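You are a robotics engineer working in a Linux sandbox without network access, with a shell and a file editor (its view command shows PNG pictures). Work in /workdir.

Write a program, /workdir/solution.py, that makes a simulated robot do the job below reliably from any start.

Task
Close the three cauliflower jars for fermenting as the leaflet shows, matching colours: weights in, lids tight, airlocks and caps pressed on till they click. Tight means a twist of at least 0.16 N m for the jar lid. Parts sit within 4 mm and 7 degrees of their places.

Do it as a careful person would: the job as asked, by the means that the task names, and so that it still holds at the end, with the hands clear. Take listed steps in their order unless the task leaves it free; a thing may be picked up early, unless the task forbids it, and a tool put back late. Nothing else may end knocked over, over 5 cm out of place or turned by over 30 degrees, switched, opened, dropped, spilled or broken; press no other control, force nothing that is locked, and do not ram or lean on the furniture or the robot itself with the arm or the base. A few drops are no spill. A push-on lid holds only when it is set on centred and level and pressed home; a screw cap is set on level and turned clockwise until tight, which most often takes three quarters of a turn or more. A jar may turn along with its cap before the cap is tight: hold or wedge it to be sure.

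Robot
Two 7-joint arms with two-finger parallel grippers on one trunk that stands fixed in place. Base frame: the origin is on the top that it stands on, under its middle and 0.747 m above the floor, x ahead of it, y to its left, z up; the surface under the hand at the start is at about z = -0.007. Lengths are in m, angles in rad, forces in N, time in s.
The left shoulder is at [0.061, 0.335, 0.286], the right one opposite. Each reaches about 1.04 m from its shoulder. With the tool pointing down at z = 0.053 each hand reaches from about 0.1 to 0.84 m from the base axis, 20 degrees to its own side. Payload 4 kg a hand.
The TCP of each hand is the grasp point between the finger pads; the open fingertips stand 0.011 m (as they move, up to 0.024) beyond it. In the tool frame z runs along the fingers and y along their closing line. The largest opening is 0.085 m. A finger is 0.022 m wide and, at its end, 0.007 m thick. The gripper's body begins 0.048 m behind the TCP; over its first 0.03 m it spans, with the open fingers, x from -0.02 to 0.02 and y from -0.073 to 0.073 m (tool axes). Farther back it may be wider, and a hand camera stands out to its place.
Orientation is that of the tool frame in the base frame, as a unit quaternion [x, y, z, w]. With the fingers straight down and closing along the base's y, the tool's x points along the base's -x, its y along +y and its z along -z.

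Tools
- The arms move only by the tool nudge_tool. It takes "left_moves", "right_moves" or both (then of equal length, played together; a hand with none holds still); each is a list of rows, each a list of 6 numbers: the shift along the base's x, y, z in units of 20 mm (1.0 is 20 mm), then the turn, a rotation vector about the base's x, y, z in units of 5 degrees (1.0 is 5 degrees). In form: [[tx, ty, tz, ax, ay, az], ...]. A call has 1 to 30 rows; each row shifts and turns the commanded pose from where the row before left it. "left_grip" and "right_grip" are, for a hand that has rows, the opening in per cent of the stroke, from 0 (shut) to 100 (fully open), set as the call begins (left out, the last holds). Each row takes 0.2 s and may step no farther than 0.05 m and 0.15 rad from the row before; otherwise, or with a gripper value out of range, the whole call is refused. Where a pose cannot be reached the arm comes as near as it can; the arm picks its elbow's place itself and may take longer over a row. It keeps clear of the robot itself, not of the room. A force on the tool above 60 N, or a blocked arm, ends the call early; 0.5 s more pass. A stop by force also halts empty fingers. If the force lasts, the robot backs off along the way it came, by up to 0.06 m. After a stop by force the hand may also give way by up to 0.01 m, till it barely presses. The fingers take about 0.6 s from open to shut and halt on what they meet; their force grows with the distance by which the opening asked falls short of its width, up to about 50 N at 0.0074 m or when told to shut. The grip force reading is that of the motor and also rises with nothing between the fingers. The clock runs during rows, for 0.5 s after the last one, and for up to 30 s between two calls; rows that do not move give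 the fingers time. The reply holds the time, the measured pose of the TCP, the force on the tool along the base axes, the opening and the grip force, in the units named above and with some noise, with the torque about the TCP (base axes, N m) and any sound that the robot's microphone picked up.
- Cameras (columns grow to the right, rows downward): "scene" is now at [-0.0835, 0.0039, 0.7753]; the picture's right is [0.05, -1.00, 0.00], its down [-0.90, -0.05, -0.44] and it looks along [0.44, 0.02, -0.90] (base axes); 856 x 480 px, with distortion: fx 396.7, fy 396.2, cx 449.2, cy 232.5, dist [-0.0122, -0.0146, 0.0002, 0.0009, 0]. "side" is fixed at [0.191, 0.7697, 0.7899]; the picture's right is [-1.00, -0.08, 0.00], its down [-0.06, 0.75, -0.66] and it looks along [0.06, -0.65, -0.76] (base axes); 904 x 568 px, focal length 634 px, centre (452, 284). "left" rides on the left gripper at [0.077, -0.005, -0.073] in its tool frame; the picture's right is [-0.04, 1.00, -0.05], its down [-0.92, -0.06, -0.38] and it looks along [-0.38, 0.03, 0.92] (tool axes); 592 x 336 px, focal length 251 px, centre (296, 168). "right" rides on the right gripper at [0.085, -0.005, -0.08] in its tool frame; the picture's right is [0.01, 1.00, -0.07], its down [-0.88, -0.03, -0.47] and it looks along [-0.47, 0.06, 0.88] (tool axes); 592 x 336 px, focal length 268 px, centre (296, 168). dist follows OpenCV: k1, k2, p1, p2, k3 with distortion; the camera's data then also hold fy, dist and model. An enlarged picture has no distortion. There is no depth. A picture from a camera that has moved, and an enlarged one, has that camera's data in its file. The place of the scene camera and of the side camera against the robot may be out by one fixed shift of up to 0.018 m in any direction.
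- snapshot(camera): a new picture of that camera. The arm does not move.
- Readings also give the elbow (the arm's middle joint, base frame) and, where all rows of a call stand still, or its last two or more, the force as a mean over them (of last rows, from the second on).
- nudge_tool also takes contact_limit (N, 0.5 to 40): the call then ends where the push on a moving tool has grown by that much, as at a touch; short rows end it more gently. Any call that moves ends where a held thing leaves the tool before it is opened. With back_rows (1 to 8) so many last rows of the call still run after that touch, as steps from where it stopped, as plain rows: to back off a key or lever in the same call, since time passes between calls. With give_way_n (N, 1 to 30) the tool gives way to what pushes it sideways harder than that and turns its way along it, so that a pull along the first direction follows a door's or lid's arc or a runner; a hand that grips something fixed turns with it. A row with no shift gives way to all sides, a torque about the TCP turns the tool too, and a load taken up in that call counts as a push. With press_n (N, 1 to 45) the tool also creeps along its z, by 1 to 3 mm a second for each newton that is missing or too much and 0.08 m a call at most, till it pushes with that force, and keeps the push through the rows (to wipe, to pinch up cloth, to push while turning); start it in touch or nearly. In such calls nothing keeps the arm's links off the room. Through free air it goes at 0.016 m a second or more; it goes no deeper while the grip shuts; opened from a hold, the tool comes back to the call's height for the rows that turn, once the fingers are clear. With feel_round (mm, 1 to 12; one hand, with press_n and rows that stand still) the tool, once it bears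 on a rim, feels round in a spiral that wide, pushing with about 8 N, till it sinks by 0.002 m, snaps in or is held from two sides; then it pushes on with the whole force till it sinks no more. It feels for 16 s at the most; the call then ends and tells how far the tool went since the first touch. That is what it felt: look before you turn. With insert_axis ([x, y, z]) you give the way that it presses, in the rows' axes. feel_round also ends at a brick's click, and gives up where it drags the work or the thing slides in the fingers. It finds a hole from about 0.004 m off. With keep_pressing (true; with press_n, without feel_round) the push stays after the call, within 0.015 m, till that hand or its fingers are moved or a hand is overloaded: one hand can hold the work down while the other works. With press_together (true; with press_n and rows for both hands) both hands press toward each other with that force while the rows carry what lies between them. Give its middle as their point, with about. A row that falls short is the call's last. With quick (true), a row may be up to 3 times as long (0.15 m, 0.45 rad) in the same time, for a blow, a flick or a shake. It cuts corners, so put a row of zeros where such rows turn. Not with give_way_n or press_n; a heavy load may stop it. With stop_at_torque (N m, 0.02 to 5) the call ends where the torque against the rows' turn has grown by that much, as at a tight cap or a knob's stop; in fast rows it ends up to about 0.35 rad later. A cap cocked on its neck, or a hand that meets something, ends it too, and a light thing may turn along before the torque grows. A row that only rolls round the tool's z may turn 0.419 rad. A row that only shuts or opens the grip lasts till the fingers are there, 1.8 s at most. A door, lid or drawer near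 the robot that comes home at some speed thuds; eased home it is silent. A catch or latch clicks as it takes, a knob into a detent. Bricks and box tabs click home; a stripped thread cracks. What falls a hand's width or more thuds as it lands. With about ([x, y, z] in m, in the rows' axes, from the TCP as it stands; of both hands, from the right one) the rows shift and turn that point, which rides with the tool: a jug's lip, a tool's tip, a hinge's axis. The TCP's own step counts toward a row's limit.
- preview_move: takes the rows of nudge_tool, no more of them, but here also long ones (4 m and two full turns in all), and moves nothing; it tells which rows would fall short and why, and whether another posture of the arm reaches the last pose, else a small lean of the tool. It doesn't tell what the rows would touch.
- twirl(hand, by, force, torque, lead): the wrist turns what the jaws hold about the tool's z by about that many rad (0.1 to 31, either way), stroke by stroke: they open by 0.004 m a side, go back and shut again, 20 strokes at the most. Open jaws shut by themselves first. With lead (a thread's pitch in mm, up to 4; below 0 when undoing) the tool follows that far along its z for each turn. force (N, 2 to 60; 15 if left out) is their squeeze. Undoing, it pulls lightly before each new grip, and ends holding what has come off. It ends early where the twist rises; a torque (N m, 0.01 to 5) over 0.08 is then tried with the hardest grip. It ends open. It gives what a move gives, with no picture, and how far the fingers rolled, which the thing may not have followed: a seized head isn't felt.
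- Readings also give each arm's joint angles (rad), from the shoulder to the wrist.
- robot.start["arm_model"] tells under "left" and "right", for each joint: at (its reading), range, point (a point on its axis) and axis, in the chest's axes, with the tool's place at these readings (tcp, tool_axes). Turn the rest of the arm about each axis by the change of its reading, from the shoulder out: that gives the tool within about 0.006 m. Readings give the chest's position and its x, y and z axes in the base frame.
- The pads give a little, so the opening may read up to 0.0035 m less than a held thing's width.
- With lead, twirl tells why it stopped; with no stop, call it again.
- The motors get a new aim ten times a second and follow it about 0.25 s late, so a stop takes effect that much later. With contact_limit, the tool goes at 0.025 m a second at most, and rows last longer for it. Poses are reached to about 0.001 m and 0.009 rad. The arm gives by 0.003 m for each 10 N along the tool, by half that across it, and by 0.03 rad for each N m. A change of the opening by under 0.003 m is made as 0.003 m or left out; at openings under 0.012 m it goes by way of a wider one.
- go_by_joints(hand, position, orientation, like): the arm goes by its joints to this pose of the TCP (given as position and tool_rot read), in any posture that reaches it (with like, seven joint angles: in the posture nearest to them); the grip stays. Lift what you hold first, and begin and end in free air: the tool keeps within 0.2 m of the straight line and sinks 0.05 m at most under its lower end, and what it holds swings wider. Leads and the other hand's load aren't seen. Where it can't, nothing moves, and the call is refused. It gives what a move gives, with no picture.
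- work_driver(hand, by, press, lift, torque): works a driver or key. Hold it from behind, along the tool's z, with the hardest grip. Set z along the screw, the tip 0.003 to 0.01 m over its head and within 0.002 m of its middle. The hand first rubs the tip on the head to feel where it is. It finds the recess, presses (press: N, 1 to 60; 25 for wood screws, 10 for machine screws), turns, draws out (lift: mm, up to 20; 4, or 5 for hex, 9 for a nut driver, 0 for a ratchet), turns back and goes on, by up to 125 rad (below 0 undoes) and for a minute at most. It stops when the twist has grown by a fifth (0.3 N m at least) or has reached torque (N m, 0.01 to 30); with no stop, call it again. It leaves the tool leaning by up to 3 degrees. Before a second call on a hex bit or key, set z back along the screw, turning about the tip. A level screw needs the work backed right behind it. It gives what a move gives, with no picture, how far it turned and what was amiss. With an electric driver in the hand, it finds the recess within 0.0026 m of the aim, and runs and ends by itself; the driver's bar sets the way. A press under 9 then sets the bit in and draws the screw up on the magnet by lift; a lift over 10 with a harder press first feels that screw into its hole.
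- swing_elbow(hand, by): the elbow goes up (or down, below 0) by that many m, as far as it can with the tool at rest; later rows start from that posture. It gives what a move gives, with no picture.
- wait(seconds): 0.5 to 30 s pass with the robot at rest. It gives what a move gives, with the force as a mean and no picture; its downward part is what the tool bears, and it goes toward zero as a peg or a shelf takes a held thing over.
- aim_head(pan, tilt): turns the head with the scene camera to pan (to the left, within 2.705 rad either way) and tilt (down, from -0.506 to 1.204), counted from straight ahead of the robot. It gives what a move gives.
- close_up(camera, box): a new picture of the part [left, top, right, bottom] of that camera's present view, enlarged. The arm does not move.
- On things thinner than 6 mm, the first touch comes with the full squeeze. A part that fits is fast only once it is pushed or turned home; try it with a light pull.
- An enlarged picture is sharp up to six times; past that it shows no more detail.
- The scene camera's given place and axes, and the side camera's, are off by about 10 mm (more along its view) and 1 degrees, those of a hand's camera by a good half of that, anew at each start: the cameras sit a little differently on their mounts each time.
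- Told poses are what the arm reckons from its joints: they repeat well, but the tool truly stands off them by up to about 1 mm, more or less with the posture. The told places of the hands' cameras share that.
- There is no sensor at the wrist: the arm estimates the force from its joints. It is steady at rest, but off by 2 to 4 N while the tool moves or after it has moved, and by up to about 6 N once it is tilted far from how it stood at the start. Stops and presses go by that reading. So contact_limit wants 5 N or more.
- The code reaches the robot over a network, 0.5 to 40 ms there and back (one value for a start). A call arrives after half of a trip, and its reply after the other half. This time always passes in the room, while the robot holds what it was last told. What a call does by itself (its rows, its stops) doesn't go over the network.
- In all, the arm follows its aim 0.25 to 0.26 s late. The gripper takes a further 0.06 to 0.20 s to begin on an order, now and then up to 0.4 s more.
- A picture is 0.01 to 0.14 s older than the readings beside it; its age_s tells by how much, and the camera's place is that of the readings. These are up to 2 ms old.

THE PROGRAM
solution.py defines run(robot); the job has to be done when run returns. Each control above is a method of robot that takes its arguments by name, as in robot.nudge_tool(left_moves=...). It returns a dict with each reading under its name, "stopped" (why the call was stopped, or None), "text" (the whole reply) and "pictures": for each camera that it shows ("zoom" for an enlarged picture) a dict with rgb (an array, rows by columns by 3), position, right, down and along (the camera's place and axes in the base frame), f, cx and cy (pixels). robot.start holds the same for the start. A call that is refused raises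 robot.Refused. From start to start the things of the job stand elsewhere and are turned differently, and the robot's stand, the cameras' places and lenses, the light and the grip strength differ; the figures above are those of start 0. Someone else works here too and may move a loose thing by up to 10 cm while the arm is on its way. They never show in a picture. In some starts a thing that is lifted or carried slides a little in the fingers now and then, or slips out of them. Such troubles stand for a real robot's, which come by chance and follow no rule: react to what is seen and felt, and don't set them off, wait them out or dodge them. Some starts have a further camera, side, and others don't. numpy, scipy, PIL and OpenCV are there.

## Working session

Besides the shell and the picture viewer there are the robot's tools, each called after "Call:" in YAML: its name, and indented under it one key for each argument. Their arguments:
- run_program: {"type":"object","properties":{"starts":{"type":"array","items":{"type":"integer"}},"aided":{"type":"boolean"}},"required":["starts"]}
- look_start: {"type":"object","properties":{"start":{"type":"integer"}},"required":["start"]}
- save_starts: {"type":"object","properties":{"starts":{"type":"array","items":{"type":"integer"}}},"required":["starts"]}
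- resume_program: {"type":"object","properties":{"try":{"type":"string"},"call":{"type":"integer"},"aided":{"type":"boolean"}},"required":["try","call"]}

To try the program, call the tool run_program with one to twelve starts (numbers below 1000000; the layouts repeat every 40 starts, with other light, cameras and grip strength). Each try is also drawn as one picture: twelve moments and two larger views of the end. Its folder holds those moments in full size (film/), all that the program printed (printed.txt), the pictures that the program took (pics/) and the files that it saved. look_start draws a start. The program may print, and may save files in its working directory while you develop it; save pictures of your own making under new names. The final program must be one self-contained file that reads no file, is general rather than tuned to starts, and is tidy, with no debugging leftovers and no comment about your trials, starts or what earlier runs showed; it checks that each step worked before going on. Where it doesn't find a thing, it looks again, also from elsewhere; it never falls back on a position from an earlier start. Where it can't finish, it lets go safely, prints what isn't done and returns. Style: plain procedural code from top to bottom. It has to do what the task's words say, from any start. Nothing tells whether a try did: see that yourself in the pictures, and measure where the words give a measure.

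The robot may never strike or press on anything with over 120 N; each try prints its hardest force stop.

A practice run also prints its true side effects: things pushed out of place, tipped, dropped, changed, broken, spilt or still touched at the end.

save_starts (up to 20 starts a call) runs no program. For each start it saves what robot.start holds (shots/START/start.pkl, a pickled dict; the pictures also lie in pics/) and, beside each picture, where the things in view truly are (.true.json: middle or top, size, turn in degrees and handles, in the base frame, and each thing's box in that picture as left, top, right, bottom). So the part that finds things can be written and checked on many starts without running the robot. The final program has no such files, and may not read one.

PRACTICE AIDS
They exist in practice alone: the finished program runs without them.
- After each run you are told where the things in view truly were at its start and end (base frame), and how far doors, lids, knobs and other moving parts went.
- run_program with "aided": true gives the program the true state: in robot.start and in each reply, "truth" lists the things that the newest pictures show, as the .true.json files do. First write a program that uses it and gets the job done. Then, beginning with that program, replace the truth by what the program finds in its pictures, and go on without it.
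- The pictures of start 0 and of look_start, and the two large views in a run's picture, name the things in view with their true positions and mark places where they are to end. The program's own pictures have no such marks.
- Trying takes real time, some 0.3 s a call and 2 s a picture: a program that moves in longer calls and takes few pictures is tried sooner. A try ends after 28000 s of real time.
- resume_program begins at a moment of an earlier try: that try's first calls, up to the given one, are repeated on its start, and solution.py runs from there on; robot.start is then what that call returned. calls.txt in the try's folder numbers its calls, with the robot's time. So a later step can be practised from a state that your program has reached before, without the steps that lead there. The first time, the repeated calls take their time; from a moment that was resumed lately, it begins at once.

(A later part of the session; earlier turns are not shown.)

```bash
cd /workdir && cat src/10_base.py src/20_shapes.py src/30_view.py
```

```text
"""Close three cauliflower jars for fermenting, as the leaflet shows.

The hand cameras are calibrated from a survey of the table. The parts are found by
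matching their known outlines to the edges in the pictures. Then the jars go into
the holder and take their weights, lids, airlocks and caps, colour by colour.
"""
import functools
import itertools
import re

import cv2
import numpy as np
from scipy.optimize import least_squares, linear_sum_assignment
from scipy.spatial.transform import Rotation

UP = np.array([0.0, 0.0, 1.0])
SIDE = {"left": 1, "right": -1}
OTHER = {"left": "right", "right": "left"}
COLOURS = ("yellow", "purple", "red")

# What the program knows at present: the robot, its last readings, the corrections of
# the cameras, the height of the table and the things on it.
state = {}


class Trouble(Exception):
    """A step has not worked."""


class Refusal(Trouble):
    """The robot has refused a call."""


# ---------------------------------------------------------------- geometry

def rot(vector):
    return Rotation.from_rotvec(np.array(vector, float)).as_matrix()


def rotvec(matrix):
    return Rotation.from_matrix(matrix).as_rotvec()


def norm(vector):
    return np.linalg.norm(vector, axis=-1)


def unit(vector):
    vector = np.asarray(vector, float)
    return vector / np.maximum(norm(vector), 1e-12)[..., None]


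def wrap(angle, period=2 * np.pi):
    return (angle + period / 2) % period - period / 2


def heading(vector):
    return np.arctan2(vector[1], vector[0])


def level(angle):
    """The horizontal unit vector of that heading."""
    return np.array([np.cos(angle), np.sin(angle), 0.0])


def swing(a, b):
    """The shortest turn from direction a to direction b, as a rotation vector."""
    across = np.cross(a, b)
    if norm(across) < 1e-9:
        return np.zeros(3) if np.dot(a, b) > 0 else np.pi * unit(np.cross(a, [0.6, 0.7, 0.4]))
    return unit(across) * np.arctan2(norm(across), np.dot(a, b))


def frame(z, x):
    """Axes with this z, and with their x as near to the given one as can be."""
    z = unit(z)
    y = unit(np.cross(z, x))
    return np.column_stack([np.cross(y, z), y, z])


def slant(axis):
    """The angle between a direction and straight up."""
    return np.arccos(np.clip(axis[2], -1, 1))



# ---------------------------------------------------------------- shapes

def prism(half_x, half_y, foot, top, x=0.0, y=0.0, corner=0.0):
    """An upright block: its middle, its half sizes and the radius of its upright edges."""
    return np.array([x, y, (foot + top) / 2]), np.array([half_x, half_y, (top - foot) / 2]), corner


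def tube(radius, foot, top, x=0.0, y=0.0):
    return prism(radius, radius, foot, top, x, y, radius)


BOARD, BEVEL = 0.008, 0.0002
POCKETS = dict(zip(COLOURS, (-0.088, 0.0, 0.088)))

# The bodies of the things, each about the middle of its foot, and the flat marks on them.
BODIES = {
    "holder": [prism(0.13425, 0.04525, 0, 0.036)],
    "jar": [prism(0.029, 0.029, 0.0028, 0.085, corner=0.0085), tube(0.023, 0.0886, 0.11)],
    "weight": [tube(0.019, 0, 0.0075), tube(0.0075, 0.0075, 0.02)],
    "lid": [tube(0.0275, 0, 0.019), tube(0.011, 0.019, 0.031)],
    "airlock": [tube(0.00475, 0, 0.013), tube(0.0155, 0.018, 0.0375), tube(0.0155, 0.0375, 0.069)],
    "cap": [tube(0.019, 0, 0.013)],
    "small board": [prism(0.1, 0.127, 0, BOARD)],
    "large board": [prism(0.123, 0.127, 0, BOARD)],
    "stands": [tube(0.011, BOARD, 0.028, x, 0.0905) for x in POCKETS.values()],
    "press": [tube(0.004, 0.027, 0.25, x) for x in (-0.097, 0.097)] + [prism(0.125, 0.081, 0, 0.027, corner=0.004)],
}
MARKS = {
    "holder": [prism(0.0305, 0.0305, 0.036, 0.036, x) for x in POCKETS.values()]
              + [prism(0.025, 0.0045, 0.036, 0.036, x, -0.038) for x in POCKETS.values()],
    "jar": [tube(0.0203, 0.11, 0.11), prism(0.026, 0.026, 0, 0, corner=0.006)],
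    "stands": [tube(0.006, 0.028, 0.028, x, 0.0905) for x in POCKETS.values()],
    "press": [tube(0.075, 0.027, 0.027)],
}
# The small parts are bevelled, so their edges are given one by one: radius and height in mm.
RINGS = {
    "weight": [(17, 0), (18.8, 2), (18.7, 7.4), (7.3, 8.1), (6.7, 20)],
    "lid": [(24, 0.1), (27.6, 0.4), (26.7, 18.8), (10.8, 19.2), (10.9, 30.8)],
    "airlock": [(3.6, 0.2), (4.9, 13.2), (9.8, 13.3), (15.5, 18.2), (15.4, 37.5), (15.3, 68.7)],
    "cap": [(15.9, 0.1), (18.8, 0.3), (17.8, 12.9)],
}
LABEL = np.array([[29.1, -18.8, 28], [29.1, 18.8, 28], [29.1, 18.8, 44], [29.1, -18.8, 44]]) / 1000


def make_thing(kind, position, axes, colour=None):
    return {"kind": kind, "colour": colour, "pos": np.array(position, float), "axes": np.array(axes, float)}


def point_on(thing, height):
    """The point on a thing's axis at that height over its foot."""
    return thing["pos"] + height * thing["axes"][:, 2]


def length_of(kind):
    middle, half, _ = BODIES[kind][-1]
    return middle[2] + half[2]


def middle_of(thing):
    return point_on(thing, length_of(thing["kind"]) / 2)


def placed(prisms, position, axes):
    """Solids in the base frame: middle, axes, half sizes and corner radius."""
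    return [(position + axes @ middle, axes, half, corner) for middle, half, corner in prisms]


def solids_of(things):
    return [solid for thing in things for solid in placed(BODIES[thing["kind"]], thing["pos"], thing["axes"])]


def fingertip(width):
    """How far the fingertips stand beyond the TCP at that opening."""
    return np.sqrt(0.057 ** 2 - (width / 2 - 0.0052) ** 2) - 0.0324


def fingers(width):
    """The fingers and their linkage in the tool's frame."""
    tip, half = fingertip(width), width / 2
    knuckle = min(half + 0.04, 0.075)
    return [part for side in (-1, 1) for part in (
        prism(0.011, 0.0035, tip - 0.0375, tip, 0, side * (half + 0.0035)),
        prism(0.011, 0.0065, tip - 0.04, tip - 0.006, 0, side * (half + 0.0065)),
        prism(0.02, (knuckle - half) / 2, -0.05, tip - 0.04, 0, side * (knuckle + half) / 2))]


# The rest of the hand: palm, camera with its bracket, camera module and wrist.
HAND_BODY = [prism(0.02, 0.06, -0.08, -0.048), prism(0.079, 0.022, -0.125, -0.072, 0.025),
             prism(0.062, 0.048, -0.165, -0.125, 0.022), tube(0.045, -0.35, -0.075)]


@functools.cache
def hand_dots(width):
    """Points all through the hand at that opening, in the tool's frame."""
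    clouds = []
    for parts, step in ((fingers(width), (0.007, 0.007, 0.015)), (HAND_BODY, (0.015, 0.015, 0.06))):
        for middle, half, corner in parts:
            grid = np.array(list(itertools.product(*(np.linspace(-h, h, int(2 * h / s) + 2) for h, s in zip(half, step)))))
            clouds.append(middle + (grid[norm(grid[:, :2]) < corner + 0.003] if corner else grid))
    return np.vstack(clouds)


def distance_to(solids, points):
    """The distance of each point from the nearest solid; below 0 inside one."""
    nearest = np.full(points.shape[:-1], 1.0)
    for middle, axes, half, corner in solids:
        x, y, z = np.moveaxis(np.abs((points - middle) @ axes) - half + [corner, corner, 0], -1, 0)
        flat = np.hypot(np.maximum(x, 0), np.maximum(y, 0)) + np.minimum(np.maximum(x, y), 0) - corner
        full = np.hypot(np.maximum(flat, 0), np.maximum(z, 0)) + np.minimum(np.maximum(flat, z), 0)
        nearest = np.minimum(nearest, full)
    return nearest


def hidden(points, eye, solids, grow):
    """Which points the solids, grown by that much, hide from the eye."""
    result = np.zeros(len(points), bool)
    centre = points.mean(0)
    spread, sight = norm(points - centre).max(), eye - centre
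    for middle, axes, half, corner in solids:
        share = np.clip((middle - centre) @ sight / (sight @ sight), 0, 1)
        if norm(centre + share * sight - middle) > spread + norm(half) + grow:
            continue
        start, way = (points - middle) @ axes, (eye - points) @ axes + 1e-9
        ends = np.array([-half - grow - start, half + grow - start]) / way
        enter, leave = ends.min(0).max(1), ends.max(0).min(1)
        if corner >= half[0]:
            square = norm(way[:, :2]) ** 2
            nearest = -(start[:, :2] * way[:, :2]).sum(1) / square
            chord = np.sqrt(np.maximum(nearest ** 2 - (norm(start[:, :2]) ** 2 - (corner + grow) ** 2) / square, 0))
            enter, leave = np.maximum(enter, nearest - chord), np.minimum(leave, nearest + chord)
        enter, leave = np.maximum(enter, 0), np.minimum(leave, 0.9)
        if 0 < corner < half[0]:
            halfway = points + (enter + leave)[:, None] / 2 * (eye - points)
            leave[distance_to([(middle, axes, half, corner)], halfway) > grow] = 0
        result |= enter < leave
    return result


def rim(middle, half, corner, inset=0.0):
    """The closed line round a prism at half its height."""
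    angles = np.radians(np.arange(0.5, 361, 1.0))
    outward = np.column_stack([np.cos(angles), np.sin(angles), 0 * angles])
    return middle + np.sign(outward) * (half - corner) + outward * max(corner - inset, 1e-6)


def dots(line, step):
    """Evenly spaced rows of point and direction along a line."""
    run = np.r_[0, np.cumsum(norm(np.diff(line, axis=0)))]
    count = int(np.clip(run[-1] / step, 2, 80))
    stops = (np.arange(count) + 0.5) / count * run[-1]
    before, at, after = (np.column_stack([np.interp(stops + lag, run, column) for column in line.T])
                         for lag in (-3e-4, 0, 3e-4))
    return np.hstack([at, unit(after - before)])


@functools.cache
def fixed_edges(kind):
    """The edges of a kind of thing that are the same from wherever it is seen."""
    lines = [rim(*mark) for mark in MARKS.get(kind, [])]
    lines += [rim(*tube(radius, height, height)) / 1000 for radius, height in RINGS.get(kind, [])]
    for middle, half, corner in [] if kind in RINGS else BODIES[kind]:
        lines += [rim(middle, half, corner, BEVEL) + end * (half[2] - BEVEL) * UP for end in (-1, 1)]
    if kind == "jar":
        lines += [LABEL[[0, 1, 2, 3, 0]] @ rot(UP * k * np.pi / 2) for k in range(4)]
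    return np.vstack([dots(line, 0.003) for line in lines])


def edges(thing, eye, others=()):
    """Points and directions of the edges of a thing that the eye sees past the other solids."""
    rows = [fixed_edges(thing["kind"])]
    own_eye = (eye - thing["pos"]) @ thing["axes"]
    for middle, half, corner in BODIES[thing["kind"]]:
        line, sight = rim(middle, half, corner), middle - own_eye
        if norm(sight[:2]) > 2 * norm(half[:2]):
            bearings = wrap(heading((line - own_eye).T) - heading(sight))
            rows += [dots(line[k] + np.outer([-1, 1], half[2] * UP), 0.003 * norm(sight) / norm(sight[:2]))
                     for k in (bearings.argmin(), bearings.argmax())]
    rows = np.vstack(rows)
    points, directions = thing["pos"] + rows[:, :3] @ thing["axes"].T, rows[:, 3:] @ thing["axes"].T
    seen = ~hidden(points, eye, solids_of([thing]), -2 * BEVEL) & ~hidden(points, eye, others, 0.001)
    return points[seen], directions[seen]


# ---------------------------------------------------------------- pictures

def make_view(picture, hand, tcp, tool, width):
    """A picture of a hand camera with all that is needed to measure in it."""
    axes = np.column_stack([picture["right"], picture["down"], picture["along"]])
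    # In these tones a change of colour counts for more than a shadow, in bright and dim light alike.
    tones = 1.5 * np.log(cv2.GaussianBlur(picture["rgb"].astype(np.float32), (0, 0), 0.8) / 180 + 1 / 3)
    tones -= 0.5 * tones.mean(2, keepdims=True)
    view = {"hand": hand, "rgb": picture["rgb"], "tones": tones, "f": picture["f"],
            "centre": np.array([picture["cx"], picture["cy"]]) - 0.5,
            "cover": placed(fingers(width), tcp, tool),
            "told": (np.array(picture["position"], float), Rotation.from_matrix(axes).as_matrix())}
    correct(view)
    return view


def correct(view):
    origin, axes = view["told"]
    mount = state["mount"][view["hand"]]
    view["o"], view["R"] = origin + axes @ mount[:3], axes @ rot(mount[3:])


def project(view, points):
    local = (points - view["o"]) @ view["R"]
    return local[..., :2] / np.maximum(local[..., 2:], 1e-3) * view["f"] + view["centre"]


def inside(view, pixels, margin=2):
    height, width = view["rgb"].shape[:2]
    return np.all((pixels >= margin) & (pixels <= [width - 1 - margin, height - 1 - margin]), axis=-1)


def sample(image, pixels):
    """The image's values at these pixels, which come as rows by columns by 2."""
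    return cv2.remap(image, pixels.astype(np.float32), None, cv2.INTER_LINEAR, borderMode=cv2.BORDER_REPLICATE)
```

```bash
cd /workdir && cat src/32_calib.py src/34_fit.py src/35_colour.py src/36_find.py
```

```text
# ---------------------------------------------------------------- calibration

def features(view):
    """Rays (in the camera's axes) and descriptors of the corners and spots in a view."""
    grey = np.log(cv2.cvtColor(view["rgb"], cv2.COLOR_RGB2GRAY).astype(np.float32) + 10)
    grey = np.clip(128 + 160 * (grey - cv2.GaussianBlur(grey, (0, 0), 20)), 0, 255).astype(np.uint8)
    sift = cv2.SIFT_create(1500, contrastThreshold=0.015, enable_precise_upscale=True)
    keys, descriptors = sift.detectAndCompute(grey, None)
    if len(keys) < 2:
        return np.tile(UP, (2, 1)), np.zeros((2, 128), np.float32)
    flat = (np.array([key.pt for key in keys]) - view["centre"]) / view["f"]
    rays = unit(np.column_stack([flat, np.ones(len(flat))]))
    return rays, np.sqrt(descriptors / (descriptors.sum(1, keepdims=True) + 1e-6))


def feature_tracks(views, found, tolerance):
    """Rows (track, view, feature) of the features that are seen in several views."""
    parent = {}

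    def root(node):
        while parent.setdefault(node, node) != node:
            node = parent[node]
        return node

    rays = [own @ view["R"].T for view, (own, _) in zip(views, found)]
    for i, j in itertools.combinations(range(len(views)), 2):
        baseline = views[j]["o"] - views[i]["o"]
        if norm(baseline) < 0.03:
            continue
        likeness = found[i][1] @ found[j][1].T
        likeness[np.abs(unit(np.cross(rays[i], baseline)) @ rays[j].T) > tolerance] = 0
        rows, best, back = np.arange(len(likeness)), likeness.argmax(1), likeness.argmax(0)
        first = 1 - likeness[rows, best]
        likeness[rows, best] = 0
        good = (first < 0.1) & (first < 0.56 * (1 - likeness.max(1))) & (back[best] == rows)
        for a, b in zip(rows[good], best[good]):
            parent[root((i, a))] = root((j, b))
    tracks = {}
    for node in list(parent):
        tracks.setdefault(root(node), []).append(node)
    tracks = [track for track in tracks.values() if len({i for i, _ in track}) == len(track)]
    return np.array([(k, i, a) for k, track in enumerate(tracks) for i, a in track], int).reshape(-1, 3)


def triangulate(views, track, seen_in, rays):
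    """The tracks' points, each sighting's miss in pixels and its distance."""
    origins = np.array([view["o"] for view in views])[seen_in]
    axes = np.array([view["R"] for view in views])[seen_in]
    focal = np.array([view["f"] for view in views])[seen_in]
    along = np.einsum("nij,nj->ni", axes, rays)
    across = np.eye(3) - along[:, :, None] * along[:, None, :]
    starts = np.flatnonzero(np.diff(track, prepend=-1))
    left = np.add.reduceat(across, starts) + 1e-9 * np.eye(3)
    right = np.add.reduceat(np.einsum("nij,nj->ni", across, origins), starts)
    points = np.linalg.solve(left, right[..., None])[..., 0]
    local = np.einsum("nij,ni->nj", axes, points[track] - origins)
    miss = (local[:, :2] / local[:, 2:] - rays[:, :2] / rays[:, 2:]) * focal[:, None]
    return points, miss, local[:, 2]


def calibrate(views):
    """Find how both hand cameras truly sit on their mounts; give the points seen in the room."""
    found = [features(view) for view in views]
    spread = np.tile([0.01] * 3 + [0.02] * 3, 2)

    def apply(values):
        state["mount"] = {"left": values[:6], "right": values[6:]}
        for view in views:
            correct(view)

    values = np.zeros(12)
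    for tolerance in (0.05, 0.006):
        rows = feature_tracks(views, found, tolerance)
        if len(rows) < 200:
            raise Trouble("the hand cameras show too little to calibrate them")
        rays = np.array([found[i][0][a] for _, i, a in rows])
        for scale in (3.0, 1.0, 0.35):
            points, miss, distance = triangulate(views, rows[:, 0], rows[:, 1], rays)
            worst = np.zeros(len(points))
            np.maximum.at(worst, rows[:, 0], norm(miss) + 100 * ((distance < 0.16) | (distance > 1.2)))
            keep = (worst < 4 * scale)[rows[:, 0]]

            def misses(trial):
                apply(trial)
                return np.r_[triangulate(views, rows[:, 0], rows[:, 1], rays)[1][keep].ravel(), 0.3 * trial / spread]

            values = least_squares(misses, values, loss="cauchy", f_scale=scale, x_scale=0.01, max_nfev=12).x
            apply(values)
    return points[(worst < 1.0) & (np.bincount(rows[:, 0]) > 2)]



# ---------------------------------------------------------------- fitting a thing to the pictures

FAINT = 0.022  # the change of tone from pixel to pixel at which an edge counts half


def edge_field(tones):
    """For each pixel, how clear an edge it is on (0 to 1), at twice the angle of the edge's normal."""
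    across, down = (cv2.Sobel(tones, cv2.CV_32F, k, 1 - k, scale=1 / 8) for k in (1, 0))
    aa, dd, ad = (cv2.transform(a * b, np.ones((1, 3))) for a, b in ((across, across), (down, down), (across, down)))
    return cv2.merge([aa - dd, 2 * ad]) / (aa + dd + FAINT ** 2)[..., None]


def nearest_views(views, point, count):
    """The nearest views that have the point in sight."""
    showing = [view for view in views if inside(view, project(view, point), 10)
               and not hidden(point[None], view["o"], view["cover"], 0.003)[0]]
    return sorted(showing, key=lambda view: norm(view["o"] - point))[:count]


def sightings(thing, views, others):
    """Each view that shows enough of the thing, with the edges that it shows."""
    found = []
    for view in views:
        if inside(view, project(view, middle_of(thing)), -80):
            points, directions = edges(thing, view["o"], others + view["cover"])
            shown = inside(view, project(view, points), 4)
            if shown.sum() >= 15:
                found.append((view, points[shown], directions[shown]))
    return found


def agreement(view, points, directions):
    """How well the view's edges run along these lines, from -1 to 1 for each point."""
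    if "field" not in view:
        view["field"] = edge_field(view["tones"])
    pixels = project(view, points)
    x, y = np.moveaxis(unit(project(view, points + 1e-4 * directions) - pixels), -1, 0)
    field = sample(view["field"], pixels)
    return (field[..., 0] * (y * y - x * x) - field[..., 1] * 2 * x * y) * inside(view, pixels)


def rated(thing, match, seen):
    """The thing with its match, the share of its edges that the views confirm, and with the count of these edges."""
    return {**thing, "match": float(match), "count": sum(len(points) for _, points, _ in seen)}


def proof(thing, favour=0.0):
    """How much speaks for a pose: of two that match alike, the one that explains more edges is the better."""
    return (thing["match"] + favour - 0.3) * thing["count"]


def shifted(thing, pivot, change):
    turn = rot(change[3:])
    return {**thing, "pos": pivot + change[:3] + turn @ (thing["pos"] - pivot), "axes": turn @ thing["axes"]}


def slack(shift, turn, axes=np.eye(3)):
    """How far a pose may be out along and about these axes, as a matrix of six changes of pose."""
    return np.kron(np.eye(2), axes) * np.r_[np.ones(3) * shift, np.ones(3) * turn]


def search(thing, views, others, pivot, spread, rounds=4):
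    """Try many poses within the spread round the pivot, closing in on the one that matches best."""
    dice, best, top = np.random.default_rng(0), np.zeros(6), 0.0
    for width in 0.55 ** np.arange(rounds):
        trials = best + width * np.vstack([np.zeros(6), dice.normal(size=(250, 6))])
        changes = trials @ spread.T
        turns = np.swapaxes(rot(changes[:, 3:]) @ rot(changes[0, 3:]).T, 1, 2)
        seen, marks = sightings(shifted(thing, pivot, changes[0]), views, others), [np.zeros((len(trials), 1))]
        for view, points, directions in seen:
            pick = dice.permutation(len(points))[:300 // len(seen)]
            moved = (points[pick] - pivot - changes[0, :3]) @ turns + pivot + changes[:, None, :3]
            marks.append(agreement(view, moved, directions[pick] @ turns))
        marks = np.hstack(marks).mean(1) - 0.002 * norm(trials) ** 2
        best, top = trials[marks.argmax()], marks.max()
    return rated(shifted(thing, pivot, spread @ best), top, seen)


def refine(thing, views, others, spread, reach=0.003):
    """Draw the thing's edges onto the nearest edges in the views."""
    start, pivot, change = thing, middle_of(thing), np.zeros(6)
    steps = np.arange(-8, 9)
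    for reach in reach * np.array([1, 1, 0.6, 0.4, 0.3]):
        rows, misses = [np.eye(6)], [-change]
        for view, points, directions in sightings(thing, views, others):
            pixels = project(view, points)
            along = unit(project(view, points + 1e-4 * directions) - pixels)
            normal = along[:, ::-1] * [1, -1]
            scale = view["f"] / ((pivot - view["o"]) @ view["R"][:, 2])
            span = max(reach * scale, 1.2)
            pace = max(span / 4, 0.6)
            line = pixels[:, None] + pace * steps[:, None] * normal[:, None]
            tones = sum(sample(view["tones"], line + side * along[:, None]) for side in (-1, 0, 1)) / 3
            slope = norm(tones[:, 2:] - tones[:, :-2]) / (2 * min(pace, 1.2))
            before, at, after = slope[:, :-2], slope[:, 1:-1], slope[:, 2:]
            offset = pace * (steps[2:-2] + 0.5 * (after - before) / np.maximum(2 * at - before - after, 1e-9))
            worth = ((at >= before) & (at > after)) * at ** 2 / (at ** 2 + FAINT ** 2) * np.exp(-(offset / span) ** 2)
            pick = np.arange(len(points)), worth.argmax(1)
            weight = np.sqrt(worth[pick]) / max(1.5, 0.001 * scale)
            arm = points - pivot - (spread @ change)[:3]
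            moves = [project(view, points + 1e-3 * (column[:3] + np.cross(column[3:], arm))) for column in spread.T]
            rows.append(((np.array(moves) - pixels) * normal).sum(2).T * 1e3 * weight[:, None])
            misses.append(np.clip(offset[pick], -99, 99) * weight)
        change = change + np.linalg.lstsq(np.vstack(rows), np.concatenate(misses), rcond=None)[0]
        thing = shifted(start, pivot, spread @ change)
    seen = sightings(thing, views, others)
    marks = [agreement(view, points[None], directions)[0] for view, points, directions in seen]
    return rated(thing, np.concatenate(marks + [[0.0]]).mean(), seen)


# ---------------------------------------------------------------- colours

HUES = {"yellow": (47, 23, 0.36), "purple": (300, 48, 0.14), "red": (5, 23, 0.36)}  # middle, range, least saturation
TINTS = {"yellow": (1, 1, -2), "purple": (1, -3, 2), "red": (2, -1, -1)}
PAINT = {"weight": (0.013, 0.007), "lid": (0.021, 0.012), "airlock": (0.007, 0.027), "cap": (0.011, 0.007)}


def hsv(shades):
    """Hue in degrees and saturation of an array of RGB shades."""
    flat = cv2.cvtColor(np.asarray(shades, np.float32).reshape(1, -1, 3), cv2.COLOR_RGB2HSV)
    return np.moveaxis(flat.reshape(np.shape(shades)), -1, 0)[:2]


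def unlike(colour, shades):
    """How far the shades are from that colour (none stands for white); from 1 on they are of another."""
    hue, saturation = hsv(shades)
    if colour is None:
        return (saturation / 0.33) ** 4
    middle, scope, least = HUES[colour]
    return np.maximum(np.abs(wrap(hue - middle, 360)) / scope, least / (saturation + 0.01)) ** 4


def shade_of(thing, views, others):
    """The shade of a part's body, or of a jar's labels."""
    if thing["kind"] == "jar":
        label = np.array([[0.0295, y, z] for y in np.linspace(-0.016, 0.016, 7) for z in (0.031, 0.036, 0.041)])
        spots, others = np.vstack([label @ rot(UP * k * np.pi / 2) for k in range(4)]), others + solids_of([thing])
    else:
        radius, height = PAINT[thing["kind"]]
        spots = np.array([radius * level(k * np.pi / 6) + height * UP for k in range(12)])
    points, shades = thing["pos"] + spots @ thing["axes"].T, [np.ones((1, 3))]
    for view in views:
        pixels = project(view, points)
        shown = inside(view, pixels) & ~hidden(points, view["o"], others + view["cover"], 0.0)
        if thing["kind"] == "jar":
            shown &= (unit(view["o"] - points) @ thing["axes"] * np.round(spots / 0.04) * [1, 1, 0]).sum(1) > 0.15
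        shades.append(sample(view["rgb"], pixels[None])[0][shown] + 1.0)
    shades = np.vstack(shades)
    return np.median(shades / shades.max(1, keepdims=True), axis=0)


# ---------------------------------------------------------------- finding the things

CELL, CELLS = 0.002, (370, 700)  # the plan of the table
PLAN = np.moveaxis(np.indices(CELLS), 0, -1) * CELL + [0.02, -0.7]
ENOUGH = {"holder": 0.55, "jar": 0.36, "weight": 0.42, "lid": 0.55, "airlock": 0.33, "cap": 0.55, "stands": 0.0}  # the least match


def plan_of(views, height, measure):
    """The mean over the views of a measure of the level plane at that height; what lies in it stays sharp."""
    total, count = np.zeros(CELLS + (3,), np.float32), np.full(CELLS, 0.5, np.float32)
    for view in views:
        if "worth" not in view:
            rows, columns = view["rgb"].shape[:2]
            flat = (np.dstack(np.meshgrid(range(2, columns, 4), range(2, rows, 4))) - view["centre"]) / view["f"]
            rays = np.dstack([flat, np.ones(flat.shape[:2])]) @ view["R"].T
            steep = np.clip(-4 * unit(rays)[..., 2] - 2.4, 0, 1).astype(np.float32)
            steep.flat[hidden(view["o"] + 0.3 * rays.reshape(-1, 3), view["o"], view["cover"], 0.002)] = 0
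            view["worth"] = cv2.resize(steep, (columns, rows))
        low = np.clip((view["o"][:2] - 0.45 - PLAN[0, 0]) / CELL, 0, np.array(CELLS) - 8).astype(int)
        high = np.clip((view["o"][:2] + 0.45 - PLAN[0, 0]) / CELL, low + 8, CELLS).astype(int)
        lens = np.column_stack([[view["f"], 0, 0], [0, view["f"], 0], [*view["centre"], 1]])
        warp = lens @ view["R"].T @ np.column_stack([[0, CELL, 0], [CELL, 0, 0], [*PLAN[tuple(low)], height] - view["o"]])
        tones, worth = (cv2.warpPerspective(image, warp, (high - low)[::-1], borderMode=border,
                                            flags=cv2.INTER_LINEAR | cv2.WARP_INVERSE_MAP)
                        for image, border in ((view["tones"], cv2.BORDER_REPLICATE), (view["worth"], 0)))
        values = measure(tones)
        total[low[0]:high[0], low[1]:high[1], :values.shape[2]] += values * worth[..., None]
        count[low[0]:high[0], low[1]:high[1]] += worth
    return total / count[..., None]


def free_cells(things, margin):
    """The cells of the plan that lie farther than the margin from these things."""
    taken = np.zeros(CELLS, np.uint8)
    for middle, axes, half, corner in solids_of(things):
        ends = np.vstack([rim(end * half[2] * UP, half, corner) for end in (-1, 1)]) @ axes.T + middle
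        cells = np.round((ends[:, :2] - PLAN[0, 0]) / CELL).astype(np.int32)
        cv2.fillConvexPoly(taken, cv2.convexHull(cells[:, ::-1]), 1)
    return cv2.distanceTransform(1 - taken, cv2.DIST_L2, 5) * CELL > margin


def peaks(marks, count):
    """The cells of the highest peaks."""
    cells = np.argwhere((marks > 0) & (marks == cv2.dilate(marks, np.ones((15, 15)))))
    return sorted(map(tuple, cells), key=lambda cell: -marks[cell])[:count]


def resting(kind, place, height, axes):
    """A thing with its middle over that place, at that height over the table."""
    return make_thing(kind, [*place, state["table"] + height] - axes[:, 2] * length_of(kind) / 2, axes)


def sweep(kind, poses, survey, allowed, count):
    """Slide a thing's outline over the allowed cells in each pose (height, axes); give it at its best places."""
    best, which = np.zeros(CELLS, np.float32), np.zeros(CELLS, int)
    left, top, columns, rows = cv2.boundingRect(allowed.astype(np.uint8))
    window = np.s_[top:top + rows, left:left + columns]
    for index, pose in enumerate(poses * (rows > 0)):
        points, directions = edges(resting(kind, (0, 0), *pose), 5 * UP)
        pick = np.flatnonzero((np.abs(directions[:, 2]) < 0.7) & (points[:, 2] < 0.22))
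        pick = pick[::1 + len(pick) // 120]
        marks = np.zeros((rows, columns), np.float32)
        for point, (x, y) in zip(points[pick].tolist(), unit(directions[pick, :2]).tolist()):
            layer = round(point[2] / 0.004)
            if layer not in survey:
                fields = np.moveaxis(plan_of(survey["views"], layer * 0.004, edge_field), 2, 0)[:2]
                survey[layer] = [np.pad(field, 100) for field in fields]
            row, column = round(point[0] / CELL) + 100 + top, round(point[1] / CELL) + 100 + left
            for field, share in zip(survey[layer], (x * x - y * y, -2 * x * y)):
                cv2.scaleAdd(field[row:row + rows, column:column + columns], share / len(pick), marks, marks)
        which[window][marks > best[window]] = index
        best[window] = np.maximum(best[window], marks)
    return [{**resting(kind, PLAN[cell], *poses[which[cell]]), "match": best[cell]} for cell in peaks(best * allowed, count)]


def turned(height, period, step):
    """Upright poses at that height, turned in steps through the period (both in degrees)."""
    return [(height, rot(UP * angle)) for angle in np.radians(np.arange(0, period, step))]


def all_ways(step):
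    """Axes for a thing that may point anywhere, about that angle apart."""
    return [rot(turn * UP) @ rot([0, tilt, 0]) for tilt in np.linspace(0, np.pi, 1 + round(np.pi / step))
            for turn in np.linspace(0, 2 * np.pi, 1 + round(2 * np.pi * np.sin(tilt) / step), endpoint=False)]


def apart(things, gap):
    """The things that are not within the gap of one before them."""
    kept = []
    for thing in things:
        if all(norm(middle_of(thing) - middle_of(other)) > gap for other in kept):
            kept.append(thing)
    return kept


def guess_airlocks(colours, survey, known):
    """Airlocks at the blots of their colours, each standing or lying as it matches best."""
    allowed, others = free_cells([thing for thing in known if thing["kind"] != "stands"], 0.004), solids_of(known)
    tones = plan_of(survey["views"], state["table"] + 0.026, lambda tones: tones)
    tint = tones - tones.mean(2, keepdims=True)
    blots = cv2.GaussianBlur(tint, (0, 0), 3.5) - cv2.GaussianBlur(tint, (0, 0), 12)
    shades = np.maximum(np.exp(cv2.GaussianBlur(2 * tones - tint, (0, 0), 2) / 1.5) - 1 / 3, 0.01)
    lying = [frame(level(k * np.pi / 8), UP) for k in range(16)]
    guesses = []
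    for colour in colours:
        for cell in peaks(np.float32(blots @ TINTS[colour] * allowed * (unlike(colour, shades) < 1)), 3):
            views = nearest_views(survey["views"], np.r_[PLAN[cell], 0.02], 4)
            trials = [resting("airlock", PLAN[cell] + 0.008 * axes[:2, 2], 0.022, axes) for axes in lying]
            trials = [search(trial, views, others, middle_of(trial), slack(0.004, [0.12, 0.08, 0], trial["axes"]), 2)
                      for trial in trials]
            guesses += sorted(trials, key=lambda trial: -trial["match"])[:2]
            if guesses[-2]["match"] > ENOUGH["airlock"]:
                break
    return guesses + sweep("airlock", [(0.0495, np.eye(3))], survey, allowed, 3)


def guess_resting(kind, colours, survey, known):
    """The likeliest places of parts that rest on the table or the boards as they are laid out."""
    if kind == "airlock":
        return guess_airlocks(colours, survey, known)
    poses = [pose for floor in (0, BOARD) for pose in turned(floor + length_of(kind) / 2, 90, 10 if kind == "jar" else 90)]
    return sweep(kind, poses, survey, free_cells(known, 0.01), len(colours) + (4 if kind == "cap" else 2))


def guess_fallen(kind, colours, survey, known):
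    """The likeliest places of parts that lie in any pose on the table, the holder or the jars."""
    ways = all_ways(np.pi / (16 if length_of(kind) > 0.05 else 8))
    outline = fixed_edges(kind)[:, :3] - length_of(kind) / 2 * UP
    by_holder = ~free_cells([thing for thing in known if thing["kind"] == "holder"], 0.03)
    guesses = []
    for height in np.arange(0.029, 0.1, 0.008) if kind == "jar" else np.arange(0.007, 0.17, 0.008):
        poses = [(height, axes) for axes in ways if height + (outline @ axes[2]).min() > -0.004]
        gaps = distance_to(solids_of(known), np.dstack([PLAN, np.full(CELLS, state["table"] + height)]))
        guesses += sweep(kind, poses, survey, (gaps > 0.006) & (by_holder | (height < 0.035 + length_of(kind) / 4)), 6)
    return apart(sorted(guesses, key=lambda guess: -guess["match"]), 0.012)[:20 * len(colours)]


def settled(thing):
    """The thing as it would stand at its place: on the table, on a board or aslant on a board's edge."""
    middle, radius = middle_of(thing), BODIES[thing["kind"]][0][1][0]
    probes = np.r_[middle[:2], state["table"] + BOARD / 2] + 0.001 * np.array([[0, 0, 0], [1, 0, 0], [0, 1, 0]])
    beyond, *slope = distance_to(solids_of(state["boards"]), probes)
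    axes = rot(swing(thing["axes"][:, 2], UP)) @ thing["axes"]
    poses = [(BOARD, axes)] * int(beyond < 0.004) + [(0, axes)] * int(beyond > radius - 0.005)
    if 0 < beyond < 1.5 * radius:
        tilt = BOARD / (radius + min(beyond, 0.6 * radius))
        poses.append((radius * tilt, rot(tilt * unit(np.cross(UP, [*(slope - beyond), 0]))) @ axes))
    poses = [resting(thing["kind"], middle[:2], floor + length_of(thing["kind"]) / 2, axes) for floor, axes in poses]
    return [{**thing, "pos": pose["pos"], "axes": pose["axes"]} for pose in poses]


def fit_free(guess, views, others):
    """Fit a thing whose pose is about that of the guess."""
    spread = slack(0.003, [0.1, 0.1, 0.2 * (guess["kind"] == "jar")], guess["axes"])
    rough = search(guess, views, others, point_on(guess, 0.7 * length_of(guess["kind"])), spread, 5)
    return refine(rough, views, others, slack(0.005, 0.15))


def fit_loose(guess, views, others):
    """Fit a loose thing; it stands as it should unless the views say otherwise."""
    views = nearest_views(views, middle_of(guess), 8)
    fits = [fit_free(guess, views, others)]
    if guess["kind"] != "airlock" and slant(fits[0]["axes"][:, 2]) < 0.8:
        for thing in settled(fits[0]):
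            tilt = 0.01 * (slant(thing["axes"][:, 2]) > 0.04)
            fits.append(refine(thing, views, others, slack([0.005, 0.005, 0], [tilt, tilt, 0.2])))
    return max(fits, key=lambda thing: thing["match"] - 0.06 * (thing is fits[0]))


def fit_anyhow(guess, views, others):
    """Fit a thing that lies about the guess's place and may point anywhere."""
    kind, trials = guess["kind"], []
    for height, axes in itertools.product(length_of(kind) * np.array([0.3, 0.5]), all_ways(np.pi / 8)):
        pivot, spread = point_on(guess, height), slack(0.004, [0.1, 0.1, 0.15 * (kind == "jar")], axes)
        trials.append(search(make_thing(kind, pivot - height * axes[:, 2], axes), views, others, pivot, spread, 2))
    return max((fit_loose(trial, views, others) for trial in sorted(trials, key=proof)[-10:] + [guess]), key=proof)


def confirmed(guesses, views, known):
    """The things that the views show at these guesses besides the known things, the surest first."""
    others = solids_of(known)
    fits = sorted((fit_loose(guess, views, others) for guess in guesses), key=lambda thing: -thing["match"])
    return apart([thing for thing in fits if thing["match"] > ENOUGH[thing["kind"]]
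                  and middle_of(thing)[2] > state["table"] and distance_to(others, middle_of(thing)) > 0.004
                  and len(nearest_views(views, middle_of(thing), 2)) == 2], 0.028)


def coloured(things, colours, views, known):
    """Those of the things that have these colours, one for each colour at most."""
    shades = [shade_of(thing, views, solids_of(known + things[:k] + things[k + 1:])) for k, thing in enumerate(things)]
    # The labels on the glass are small and pale, so the jars are only compared with one another.
    misfit = np.reshape([-0.1 * np.log(shade) @ unit(TINTS[colour]) if thing["kind"] == "jar" else min(unlike(colour, shade), 2)
                         for thing, shade in zip(things, shades) for colour in colours], (len(things), len(colours)))
    pairs = linear_sum_assignment((misfit.T - [thing["match"] for thing in things]).T)
    return [{**things[i], "colour": colours[k]} for i, k in zip(*pairs) if misfit[i, k] < 1]


def best_fit(guesses, survey, known, rise=0.0):
    """The best of these guesses at a thing that stands flat, if it is good enough."""
    fits = [refine(guess, survey["views"], solids_of(known), slack([0.01, 0.01, rise], [0, 0, 0.1]), 0.005) for guess in guesses]
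    return [thing for thing in sorted(fits, key=lambda thing: -thing["match"])[:1] if thing["match"] > ENOUGH.get(thing["kind"], 0.4)]


def quarter_turns(things):
    return [{**thing, "axes": thing["axes"] @ rot(UP * k * np.pi / 2)} for thing in things for k in range(4)]


def find_holder(survey):
    poses = [pose for height in (0.01, 0.018, 0.026) for pose in turned(height, 180, 2)]
    return best_fit(quarter_turns(sweep("holder", poses, survey, np.ones(CELLS), 1))[::2], survey, [], 0.01)


def find_slab(kind, survey, known):
    return best_fit(sweep(kind, turned(length_of(kind) / 2, 180, 2), survey, free_cells(known, 0.07), 3), survey, [])


def find_leaflet(cloud, known):
    """The solid of the leaflet, which leans back: the slanting plane with most of the room's points on it."""
    points = cloud[(cloud[:, 2] > state["table"] + 0.02) & (cloud[:, 0] > 0.2) & (distance_to(solids_of(known), cloud) > 0.02)]
    dice, best = np.random.default_rng(0), points[:0]
    for _ in range(300 * (len(points) > 12)):
        a, b, c = dice.choice(points, 3, replace=False)
        normal = unit(np.cross(b - a, c - a))
        on_it = points[np.abs((points - a) @ normal) < 0.004]
        if 0.2 < abs(normal[2]) < 0.8 and len(on_it) > len(best):
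            best = on_it
    if len(best) < 12:
        return []
    axes = frame(np.linalg.svd(best - best.mean(0), full_matrices=False)[2][2], UP)
    ends = np.percentile((best - best.mean(0)) @ axes[:, 1], [2, 98])
    middle = best.mean(0) + axes @ [(0.14 - best[:, 2].mean()) / axes[2, 0], ends.mean(), 0]
    return placed([prism(0.15 / axes[2, 0], np.ptp(ends) / 2 + 0.05, -0.006, 0.006)], middle, axes)


def check(thing, views, others, spread):
    """The thing's pose as the views show it, close to where it is thought to be."""
    fit = refine(search(thing, views, others, middle_of(thing), spread, 3), views, others, spread, 0.0012)
    if fit["match"] < ENOUGH[thing["kind"]]:
        raise Trouble(f"the {thing['kind']} isn't where it should be")
    return fit
```

```bash
cd /workdir && cat src/40_arms.py src/50_survey.py
```

```text
# ---------------------------------------------------------------- the arms

UPPER_ARM, FOREARM, WRIST = 0.4208, 0.3143, 0.3095
WIDE = 0.085
STILL = [0.0] * 6


def call(name, **arguments):
    try:
        reply = getattr(state["robot"], name)(**arguments)
    except state["robot"].Refused as reason:
        raise Refusal(reason) from reason
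    if "left_position" in reply:
        state["now"] = reply
    state["clicked"] |= bool(re.search("heard:.*(snap|click)", reply["text"]))
    return reply


def pose(hand):
    return np.array(state["now"][hand + "_position"]), Rotation.from_quat(state["now"][hand + "_tool_rot"]).as_matrix()


def opening(hand):
    return min(max(state["now"][hand + "_gripper_width"], 0.0), WIDE)


def shoulder(hand):
    return np.array([0.06, 0.33 * SIDE[hand], 0.286])


def pointing_down(hand, position, turn):
    """Tool axes with the fingers straight down and the camera turned by that much from the side away from the shoulder."""
    return frame(-UP, level(heading(position - shoulder(hand)) + turn))


def posture(hand, position, axes):
    """The joint angles for that pose with the elbow up; where it is out of reach, they are out of their ranges."""
    wrist = position - WRIST * axes[:, 2] - shoulder(hand)
    bend = np.arccos(np.clip((wrist @ wrist - UPPER_ARM ** 2 - FOREARM ** 2) / (2 * UPPER_ARM * FOREARM), -1, 1))
    stoop = slant(unit(wrist)) - np.arctan2(FOREARM * np.sin(bend), UPPER_ARM + FOREARM * np.cos(bend))
    rest = rot([0, -stoop - bend, 0]) @ rot(-heading(wrist) * UP) @ axes
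    twist = wrap(heading(rest[:, 2]), np.pi)
    flex = np.arctan2(rest[:, 2] @ level(twist), rest[2, 2])
    roll = heading(rot([0, -flex, 0]) @ rot(-twist * UP) @ rest[:, 0])
    side = -SIDE[hand]
    return np.array([side * heading(wrist), stoop, 0.0, bend, -side * twist, flex, side * wrap(np.pi - roll)])


def in_range(joints):
    return 0.5 < joints[3] < 2.5 and np.all(np.abs(joints) < [1.7, 2.0, 1.0, 2.5, 2.0, 1.95, 2.9])


def tool_at(hand, joints):
    """The pose of the TCP in a posture with the elbow up."""
    side = -SIDE[hand]
    upper = rot(side * joints[0] * UP) @ rot([0, joints[1], 0])
    fore = upper @ rot([0, joints[3], 0])
    axes = fore @ rot(-side * joints[4] * UP) @ rot([0, joints[5], 0]) @ rot((np.pi - side * joints[6]) * UP)
    return shoulder(hand) + (UPPER_ARM * upper + FOREARM * fore + WRIST * axes)[:, 2], axes


def nudge(hand, rows, grip=None, **limits):
    """Play rows with one hand; give the reason if they were stopped."""
    if grip is not None:
        limits[hand + "_grip"] = float(np.clip(100 * grip / WIDE, 0, 100))
    return call("nudge_tool", **{hand + "_moves": np.array(rows, float).tolist()}, **limits)["stopped"]


def move(hand, position, axes, grip=None, pace=0.022, **limits):
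    """Move straight toward a pose, by the pace in each row; give the reason if the move was stopped."""
    here, now = pose(hand)
    way, turn = position - here, rotvec(axes @ now.T)
    count = int(min(max(norm(way) / pace, norm(turn) / 0.12) + 1, 30))
    return nudge(hand, [np.r_[way / 0.02, np.degrees(turn) / 5] / count] * count, grip, **limits)


def reach(hand, position, axes, grip=None, within=0.003):
    """Move straight to a pose through free air."""
    for _ in range(4):
        here, now = pose(hand)
        if grip is None and norm(position - here) < within and norm(rotvec(axes @ now.T)) < 0.006 + 10 * within:
            return
        if stopped := move(hand, position, axes, grip):
            raise Trouble(stopped)
        grip = None
    if norm(position - pose(hand)[0]) > 0.004:
        raise Trouble("the arm falls short")


def set_grip(hand, width):
    nudge(hand, [STILL], width)


def carried(hand, position, axes):
    """The hand's load as it would stand with the TCP in that pose, as a list of one thing or none."""
    return [{**thing, "pos": position + axes @ thing["hold"][0], "axes": axes @ thing["hold"][1]}
            for thing in state["things"] if thing.get("hand") == hand]


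def bulk(hand, position, axes, width):
    """Points all through the hand and round its load, with the TCP in that pose."""
    load = [thing["pos"] + fixed_edges(thing["kind"])[::3, :3] @ thing["axes"].T for thing in carried(hand, position, axes)]
    return np.vstack([position + hand_dots(round(width, 3)) @ axes.T] + load)


def standing(*but):
    """The things on the table, but these."""
    return [thing for thing in state["things"] if not thing.get("hand") and not any(thing is other for other in but)]


def go_to(hand, position, axes):
    """Go to a pose by the joints, which keeps the elbow up."""
    if stopped := call("go_by_joints", hand=hand, position=position.tolist(), like=posture(hand, position, axes).tolist(),
                       orientation=Rotation.from_matrix(axes).as_quat().tolist())["stopped"]:
        raise Trouble(stopped)


def travel(hand, position, axes, grip=None, within=0.003):
    """Go to a pose by way of the free air over the things."""
    solids = solids_of(standing()) + state["leaflet"]
    ends, width = (pose(hand), (position, axes)), opening(hand)
    floor = max([0.06] + [point_on(thing, length_of(thing["kind"]))[2] for thing in standing()]) + 0.03
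    for floor in floor + np.arange(0, 0.3, 0.02):
        start, goal = ((at + max(floor - bulk(hand, at, way, width)[:, 2].min(), 0) * UP, way) for at, way in ends)
        route = np.linspace(posture(hand, *start), posture(hand, *goal), 14)
        swept = np.array([bulk(hand, *tool_at(hand, joints), width)[::2] for joints in route])
        if distance_to(solids, swept).min() > 0.025 and swept[..., 2].min() > 0.07:
            break
    reach(hand, *start, within=0.01)
    try:
        go_to(hand, *goal)
    except Refusal:
        for stop in (tool_at(hand, route[4]), tool_at(hand, route[9]), goal):
            go_to(hand, *stop)
    reach(hand, position, axes, grip, within)


def parking(hand):
    position = np.array([0.3, 0.04 + 0.39 * SIDE[hand], 0.32])
    return position, frame(-UP, level(0))


def park(hand):
    if norm(pose(hand)[0] - parking(hand)[0]) > 0.01:
        travel(hand, *parking(hand))


def eye_of(hand, position, axes):
    return position + axes @ state["camera"][hand]["offset"]


def look(hand, point=None, size=None):
    """A view from the hand's camera, enlarged so that it is that high at the point."""
    camera, (position, axes) = state["camera"][hand], pose(hand)
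    corner, box = np.zeros(2), camera["size"]
    if size:
        local = (point - eye_of(hand, position, axes)) @ axes @ camera["axes"]
        box = box * np.clip(camera["f"] * size / local[2] / box[1], 0.2, 1)
        corner = np.clip(camera["f"] * local[:2] / local[2] + (camera["size"] - box) / 2, 0, camera["size"] - box)
    picture = call("close_up", camera=hand, box=np.r_[corner, corner + box].tolist())["pictures"]["zoom"]
    return make_view(picture, hand, *pose(hand), opening(hand))


def begin(robot):
    state.clear()
    state.update(robot=robot, now=robot.start, clicked=False, table=-0.005, things=[], boards=[], leaflet=[], failed=[],
                 camera={}, mount={hand: np.zeros(6) for hand in SIDE})
    for hand in SIDE:
        picture, (position, axes) = robot.start["pictures"][hand], pose(hand)
        state["camera"][hand] = {"offset": (picture["position"] - position) @ axes, "f": picture["f"],
                                 "axes": axes.T @ np.column_stack([picture[key] for key in ("right", "down", "along")]),
                                 "size": np.array(picture["rgb"].shape[1::-1], float)}


# ---------------------------------------------------------------- taking stock

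STEPS = ("jar", "weight", "lid", "airlock", "cap")
SEAT = {"jar": 0.014, "weight": 0.103, "lid": 0.109, "airlock": 0.1275, "cap": 0.1875}  # the foot's height at the end
# For each part: how far over its final height it is let go or first rests, and how far it has gone in by then.
FIT = {"jar": (0.0, 0.022), "weight": (0.012, 0.009), "lid": (0.006, 0.009), "airlock": (0.001, 0.0115), "cap": (0.001, 0.008)}


def look_round(hand, place, size=None):
    """Four views from over that place, with the wrist a quarter turn further for each."""
    position = np.r_[np.clip(place[:2], [0.3, -0.31], [0.4, 0.36]), 0.3]
    way = 1 if SIDE[hand] * state["now"][hand + "_joint angles"][6] < 0 else -1
    views = []
    for turn in (0.75, 0.25, -0.25, -0.75):
        travel(hand, position, pointing_down(hand, position, way * turn * np.pi), WIDE)
        views.append(look(hand, place, size))
    return views


def look_aslant(hand):
    """Two views straight down on the hand's side of the table, for which the tool leans."""
    views, camera = [], state["camera"][hand]
    for y in (0.38, 0.2):
        eye = np.array([0.33, y * SIDE[hand], 0.4])
        way = 1 if (SIDE[hand] * state["now"][hand + "_joint angles"][6] < 0) == (y > 0.3) else -1
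        axes = pointing_down(hand, eye, 1.4 * way) @ rot(swing(camera["axes"][:, 2], UP))
        travel(hand, eye - axes @ camera["offset"], axes, WIDE)
        views.append(look(hand))
    return views


def things_of(kind):
    return [thing for thing in state["things"] if thing["kind"] == kind]


def on_jar(kind, colour):
    """The part of that kind that has been set in its place for the jar of that colour, if any."""
    return next((thing for thing in things_of(kind) if thing.get("jar") == colour), None)


def loose_parts():
    return [thing for thing in standing() if thing["kind"] in STEPS and not thing.get("jar")]


def forget(thing):
    state["things"] = [other for other in state["things"] if other is not thing]


def missing(kind):
    """The colours in which no part of that kind is known; the weights have none."""
    colours = [thing["colour"] for thing in things_of(kind)]
    return [None] * (3 - len(colours)) if kind == "weight" else [colour for colour in COLOURS if colour not in colours]


def find_parts(kind, survey):
    known, views = standing(), survey["views"]
    found = confirmed(guess_resting(kind, missing(kind), survey, known), views, known)
    state["things"] += coloured(found, missing(kind), views, known)


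def first_views():
    """Views of the whole table from both hands."""
    views = []
    for hand in sorted(SIDE, key=lambda hand: abs(pose(hand)[0][1])):
        position, axes = pose(hand)
        reach(hand, np.r_[position[:2], max(position[2], 0.32)], axes)
        views += look_round(hand, [0.34, 0.33 * SIDE[hand]])
    for hand in SIDE:
        views += look_aslant(hand) + look_round(hand, [0.38, 0.06])
        park(hand)
    return views


def find_all(views):
    """Calibrate the cameras and find everything on the table."""
    cloud, survey = calibrate(views), {"views": views}
    things = state["things"] = find_holder(survey)
    if not things:
        raise Trouble("the jar holder isn't to be seen")
    state["table"] = things[0]["pos"][2] = things[0]["pos"][2] + 0.0007  # its top edges are rounded
    things += find_slab("press", survey, things)
    state["boards"] = []
    for kind in ("large board", "small board"):
        state["boards"] += find_slab(kind, survey, things + state["boards"])
    for kind in ("lid", "jar", "cap", "weight"):
        find_parts(kind, survey)
    stands = [{**board, "kind": "stands"} for board in state["boards"] if board["kind"] == "large board"]
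    things += best_fit(quarter_turns(stands), survey, things)
    find_parts("airlock", survey)
    state["leaflet"] = find_leaflet(cloud, things)


def seat(kind, colour):
    """The part of that kind as it is to stand in the end on the jar of that colour."""
    holder = things_of("holder")[0]
    return make_thing(kind, holder["pos"] + holder["axes"] @ [POCKETS[colour], 0, SEAT[kind]], holder["axes"])


def follow_holder(survey):
    """If the holder has been moved, move what it holds along with it."""
    holder = things_of("holder")[0]
    for found in find_holder(survey):
        change = np.r_[(found["pos"] - holder["pos"])[:2], 0, rotvec(found["axes"] @ holder["axes"].T)]
        if norm(change[:3]) > 0.003 or norm(change[3:]) > 0.03:
            for thing in [thing for thing in state["things"] if thing.get("jar")] + [holder]:
                thing.update(shifted(thing, holder["pos"], change))


def hand_for(place):
    """The hand that works at that place; the other one makes way."""
    hand = "left" if place[1] > 0 else "right"
    park(OTHER[hand])
    return hand


def look_closely(guess):
    """Confirm a part and its pose in enlarged views from all round, and see whether it sits in its final place."""
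    kind, place = guess["kind"], middle_of(guess)
    views = look_round(hand_for(place), place, 0.08 + length_of(kind))
    fit = fit_anyhow(guess, views, solids_of(standing()))
    for thing in coloured([fit] * (fit["match"] > ENOUGH[kind] + 0.1), missing(kind), views, standing()):
        state["things"].append(thing)
        if thing["colour"] and slant(thing["axes"][:, 2]) < 0.13:
            off = thing["pos"] - seat(kind, thing["colour"])["pos"]
            if norm(off[:2]) < 0.006 and -0.003 < off[2] < FIT[kind][0] + 0.003:
                thing["jar"] = thing["colour"]


def weight_in(hand, jar):
    """Look into a jar: a weight in it shows its outline and is smooth, where the florets are rough."""
    position = point_on(jar, 0.175)
    axes = frame(-UP, pose(hand)[1][:, 0]) if norm(pose(hand)[0] - position) < 0.04 else pointing_down(hand, position, 0)
    (reach if norm(pose(hand)[0] - position) < 0.04 else travel)(hand, position - 0.04 * axes[:, 0], axes)
    views = [look(hand, point_on(jar, 0.11), 0.09)]
    jar.update(check(jar, views, [], slack([0.002, 0.002, 0], 0.003)))
    weight = make_thing("weight", point_on(jar, SEAT["weight"] - SEAT["jar"]), jar["axes"])
    spots = np.array([[point_on(weight, 0.0075) + radius * level(k * np.pi / 12) for k in range(24)] for radius in (0.003, 0.0105, 0.013)])
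    roughness = np.median(norm(sample(edge_field(views[0]["tones"]), project(views[0], spots))))
    return search(weight, views, [], weight["pos"], slack(0.001, 0.02))["match"] - 2 * roughness > 0.14


def find_again(kind, guesses, views, tried):
    """Look closely at the best guesses that the views confirm, but for those at places already tried."""
    for fit in confirmed(guesses, views, standing())[:6]:
        if coloured([fit], missing(kind), views, standing()) and all(norm(middle_of(fit) - place) > 0.015 for place in tried):
            tried.append(middle_of(fit))
            look_closely(fit)


def take_stock(kind, place):
    """Look over the loose parts anew, first round that place and then all over the table, till none of that kind is missing."""
    views, tried = [], {kind: [] for kind in STEPS}
    for place in [place] + sorted([(0.34, 0.33), (0.34, -0.3), (0.36, 0.03)], key=lambda other: abs(other[1] - place[1])):
        views += look_round(hand_for(place), place)
        survey = {"views": views}
        follow_holder(survey)
        for thing in [thing for thing in loose_parts() if len(nearest_views(views, middle_of(thing), 3)) == 3]:
            fit = fit_loose(thing, views, solids_of(standing(thing)))
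            if fit["match"] < ENOUGH[thing["kind"]] or norm(middle_of(fit) - middle_of(thing)) > 0.005:
                forget(thing)
        for lost in filter(missing, STEPS):
            find_again(lost, guess_resting(lost, missing(lost), survey, standing()), views, tried[lost])
        if missing(kind):
            find_again(kind, guess_fallen(kind, missing(kind), survey, standing()), views, tried[kind])
        for jar in [jar for jar in things_of("jar") if jar.get("jar") and not on_jar("weight", jar["jar"])]:
            if kind == "weight" and missing(kind) and len(views) == 4 and weight_in(hand_for(jar["pos"]), jar):
                state["things"].append({**seat(kind, jar["jar"]), "jar": jar["jar"]})
        if not missing(kind):
            return
```

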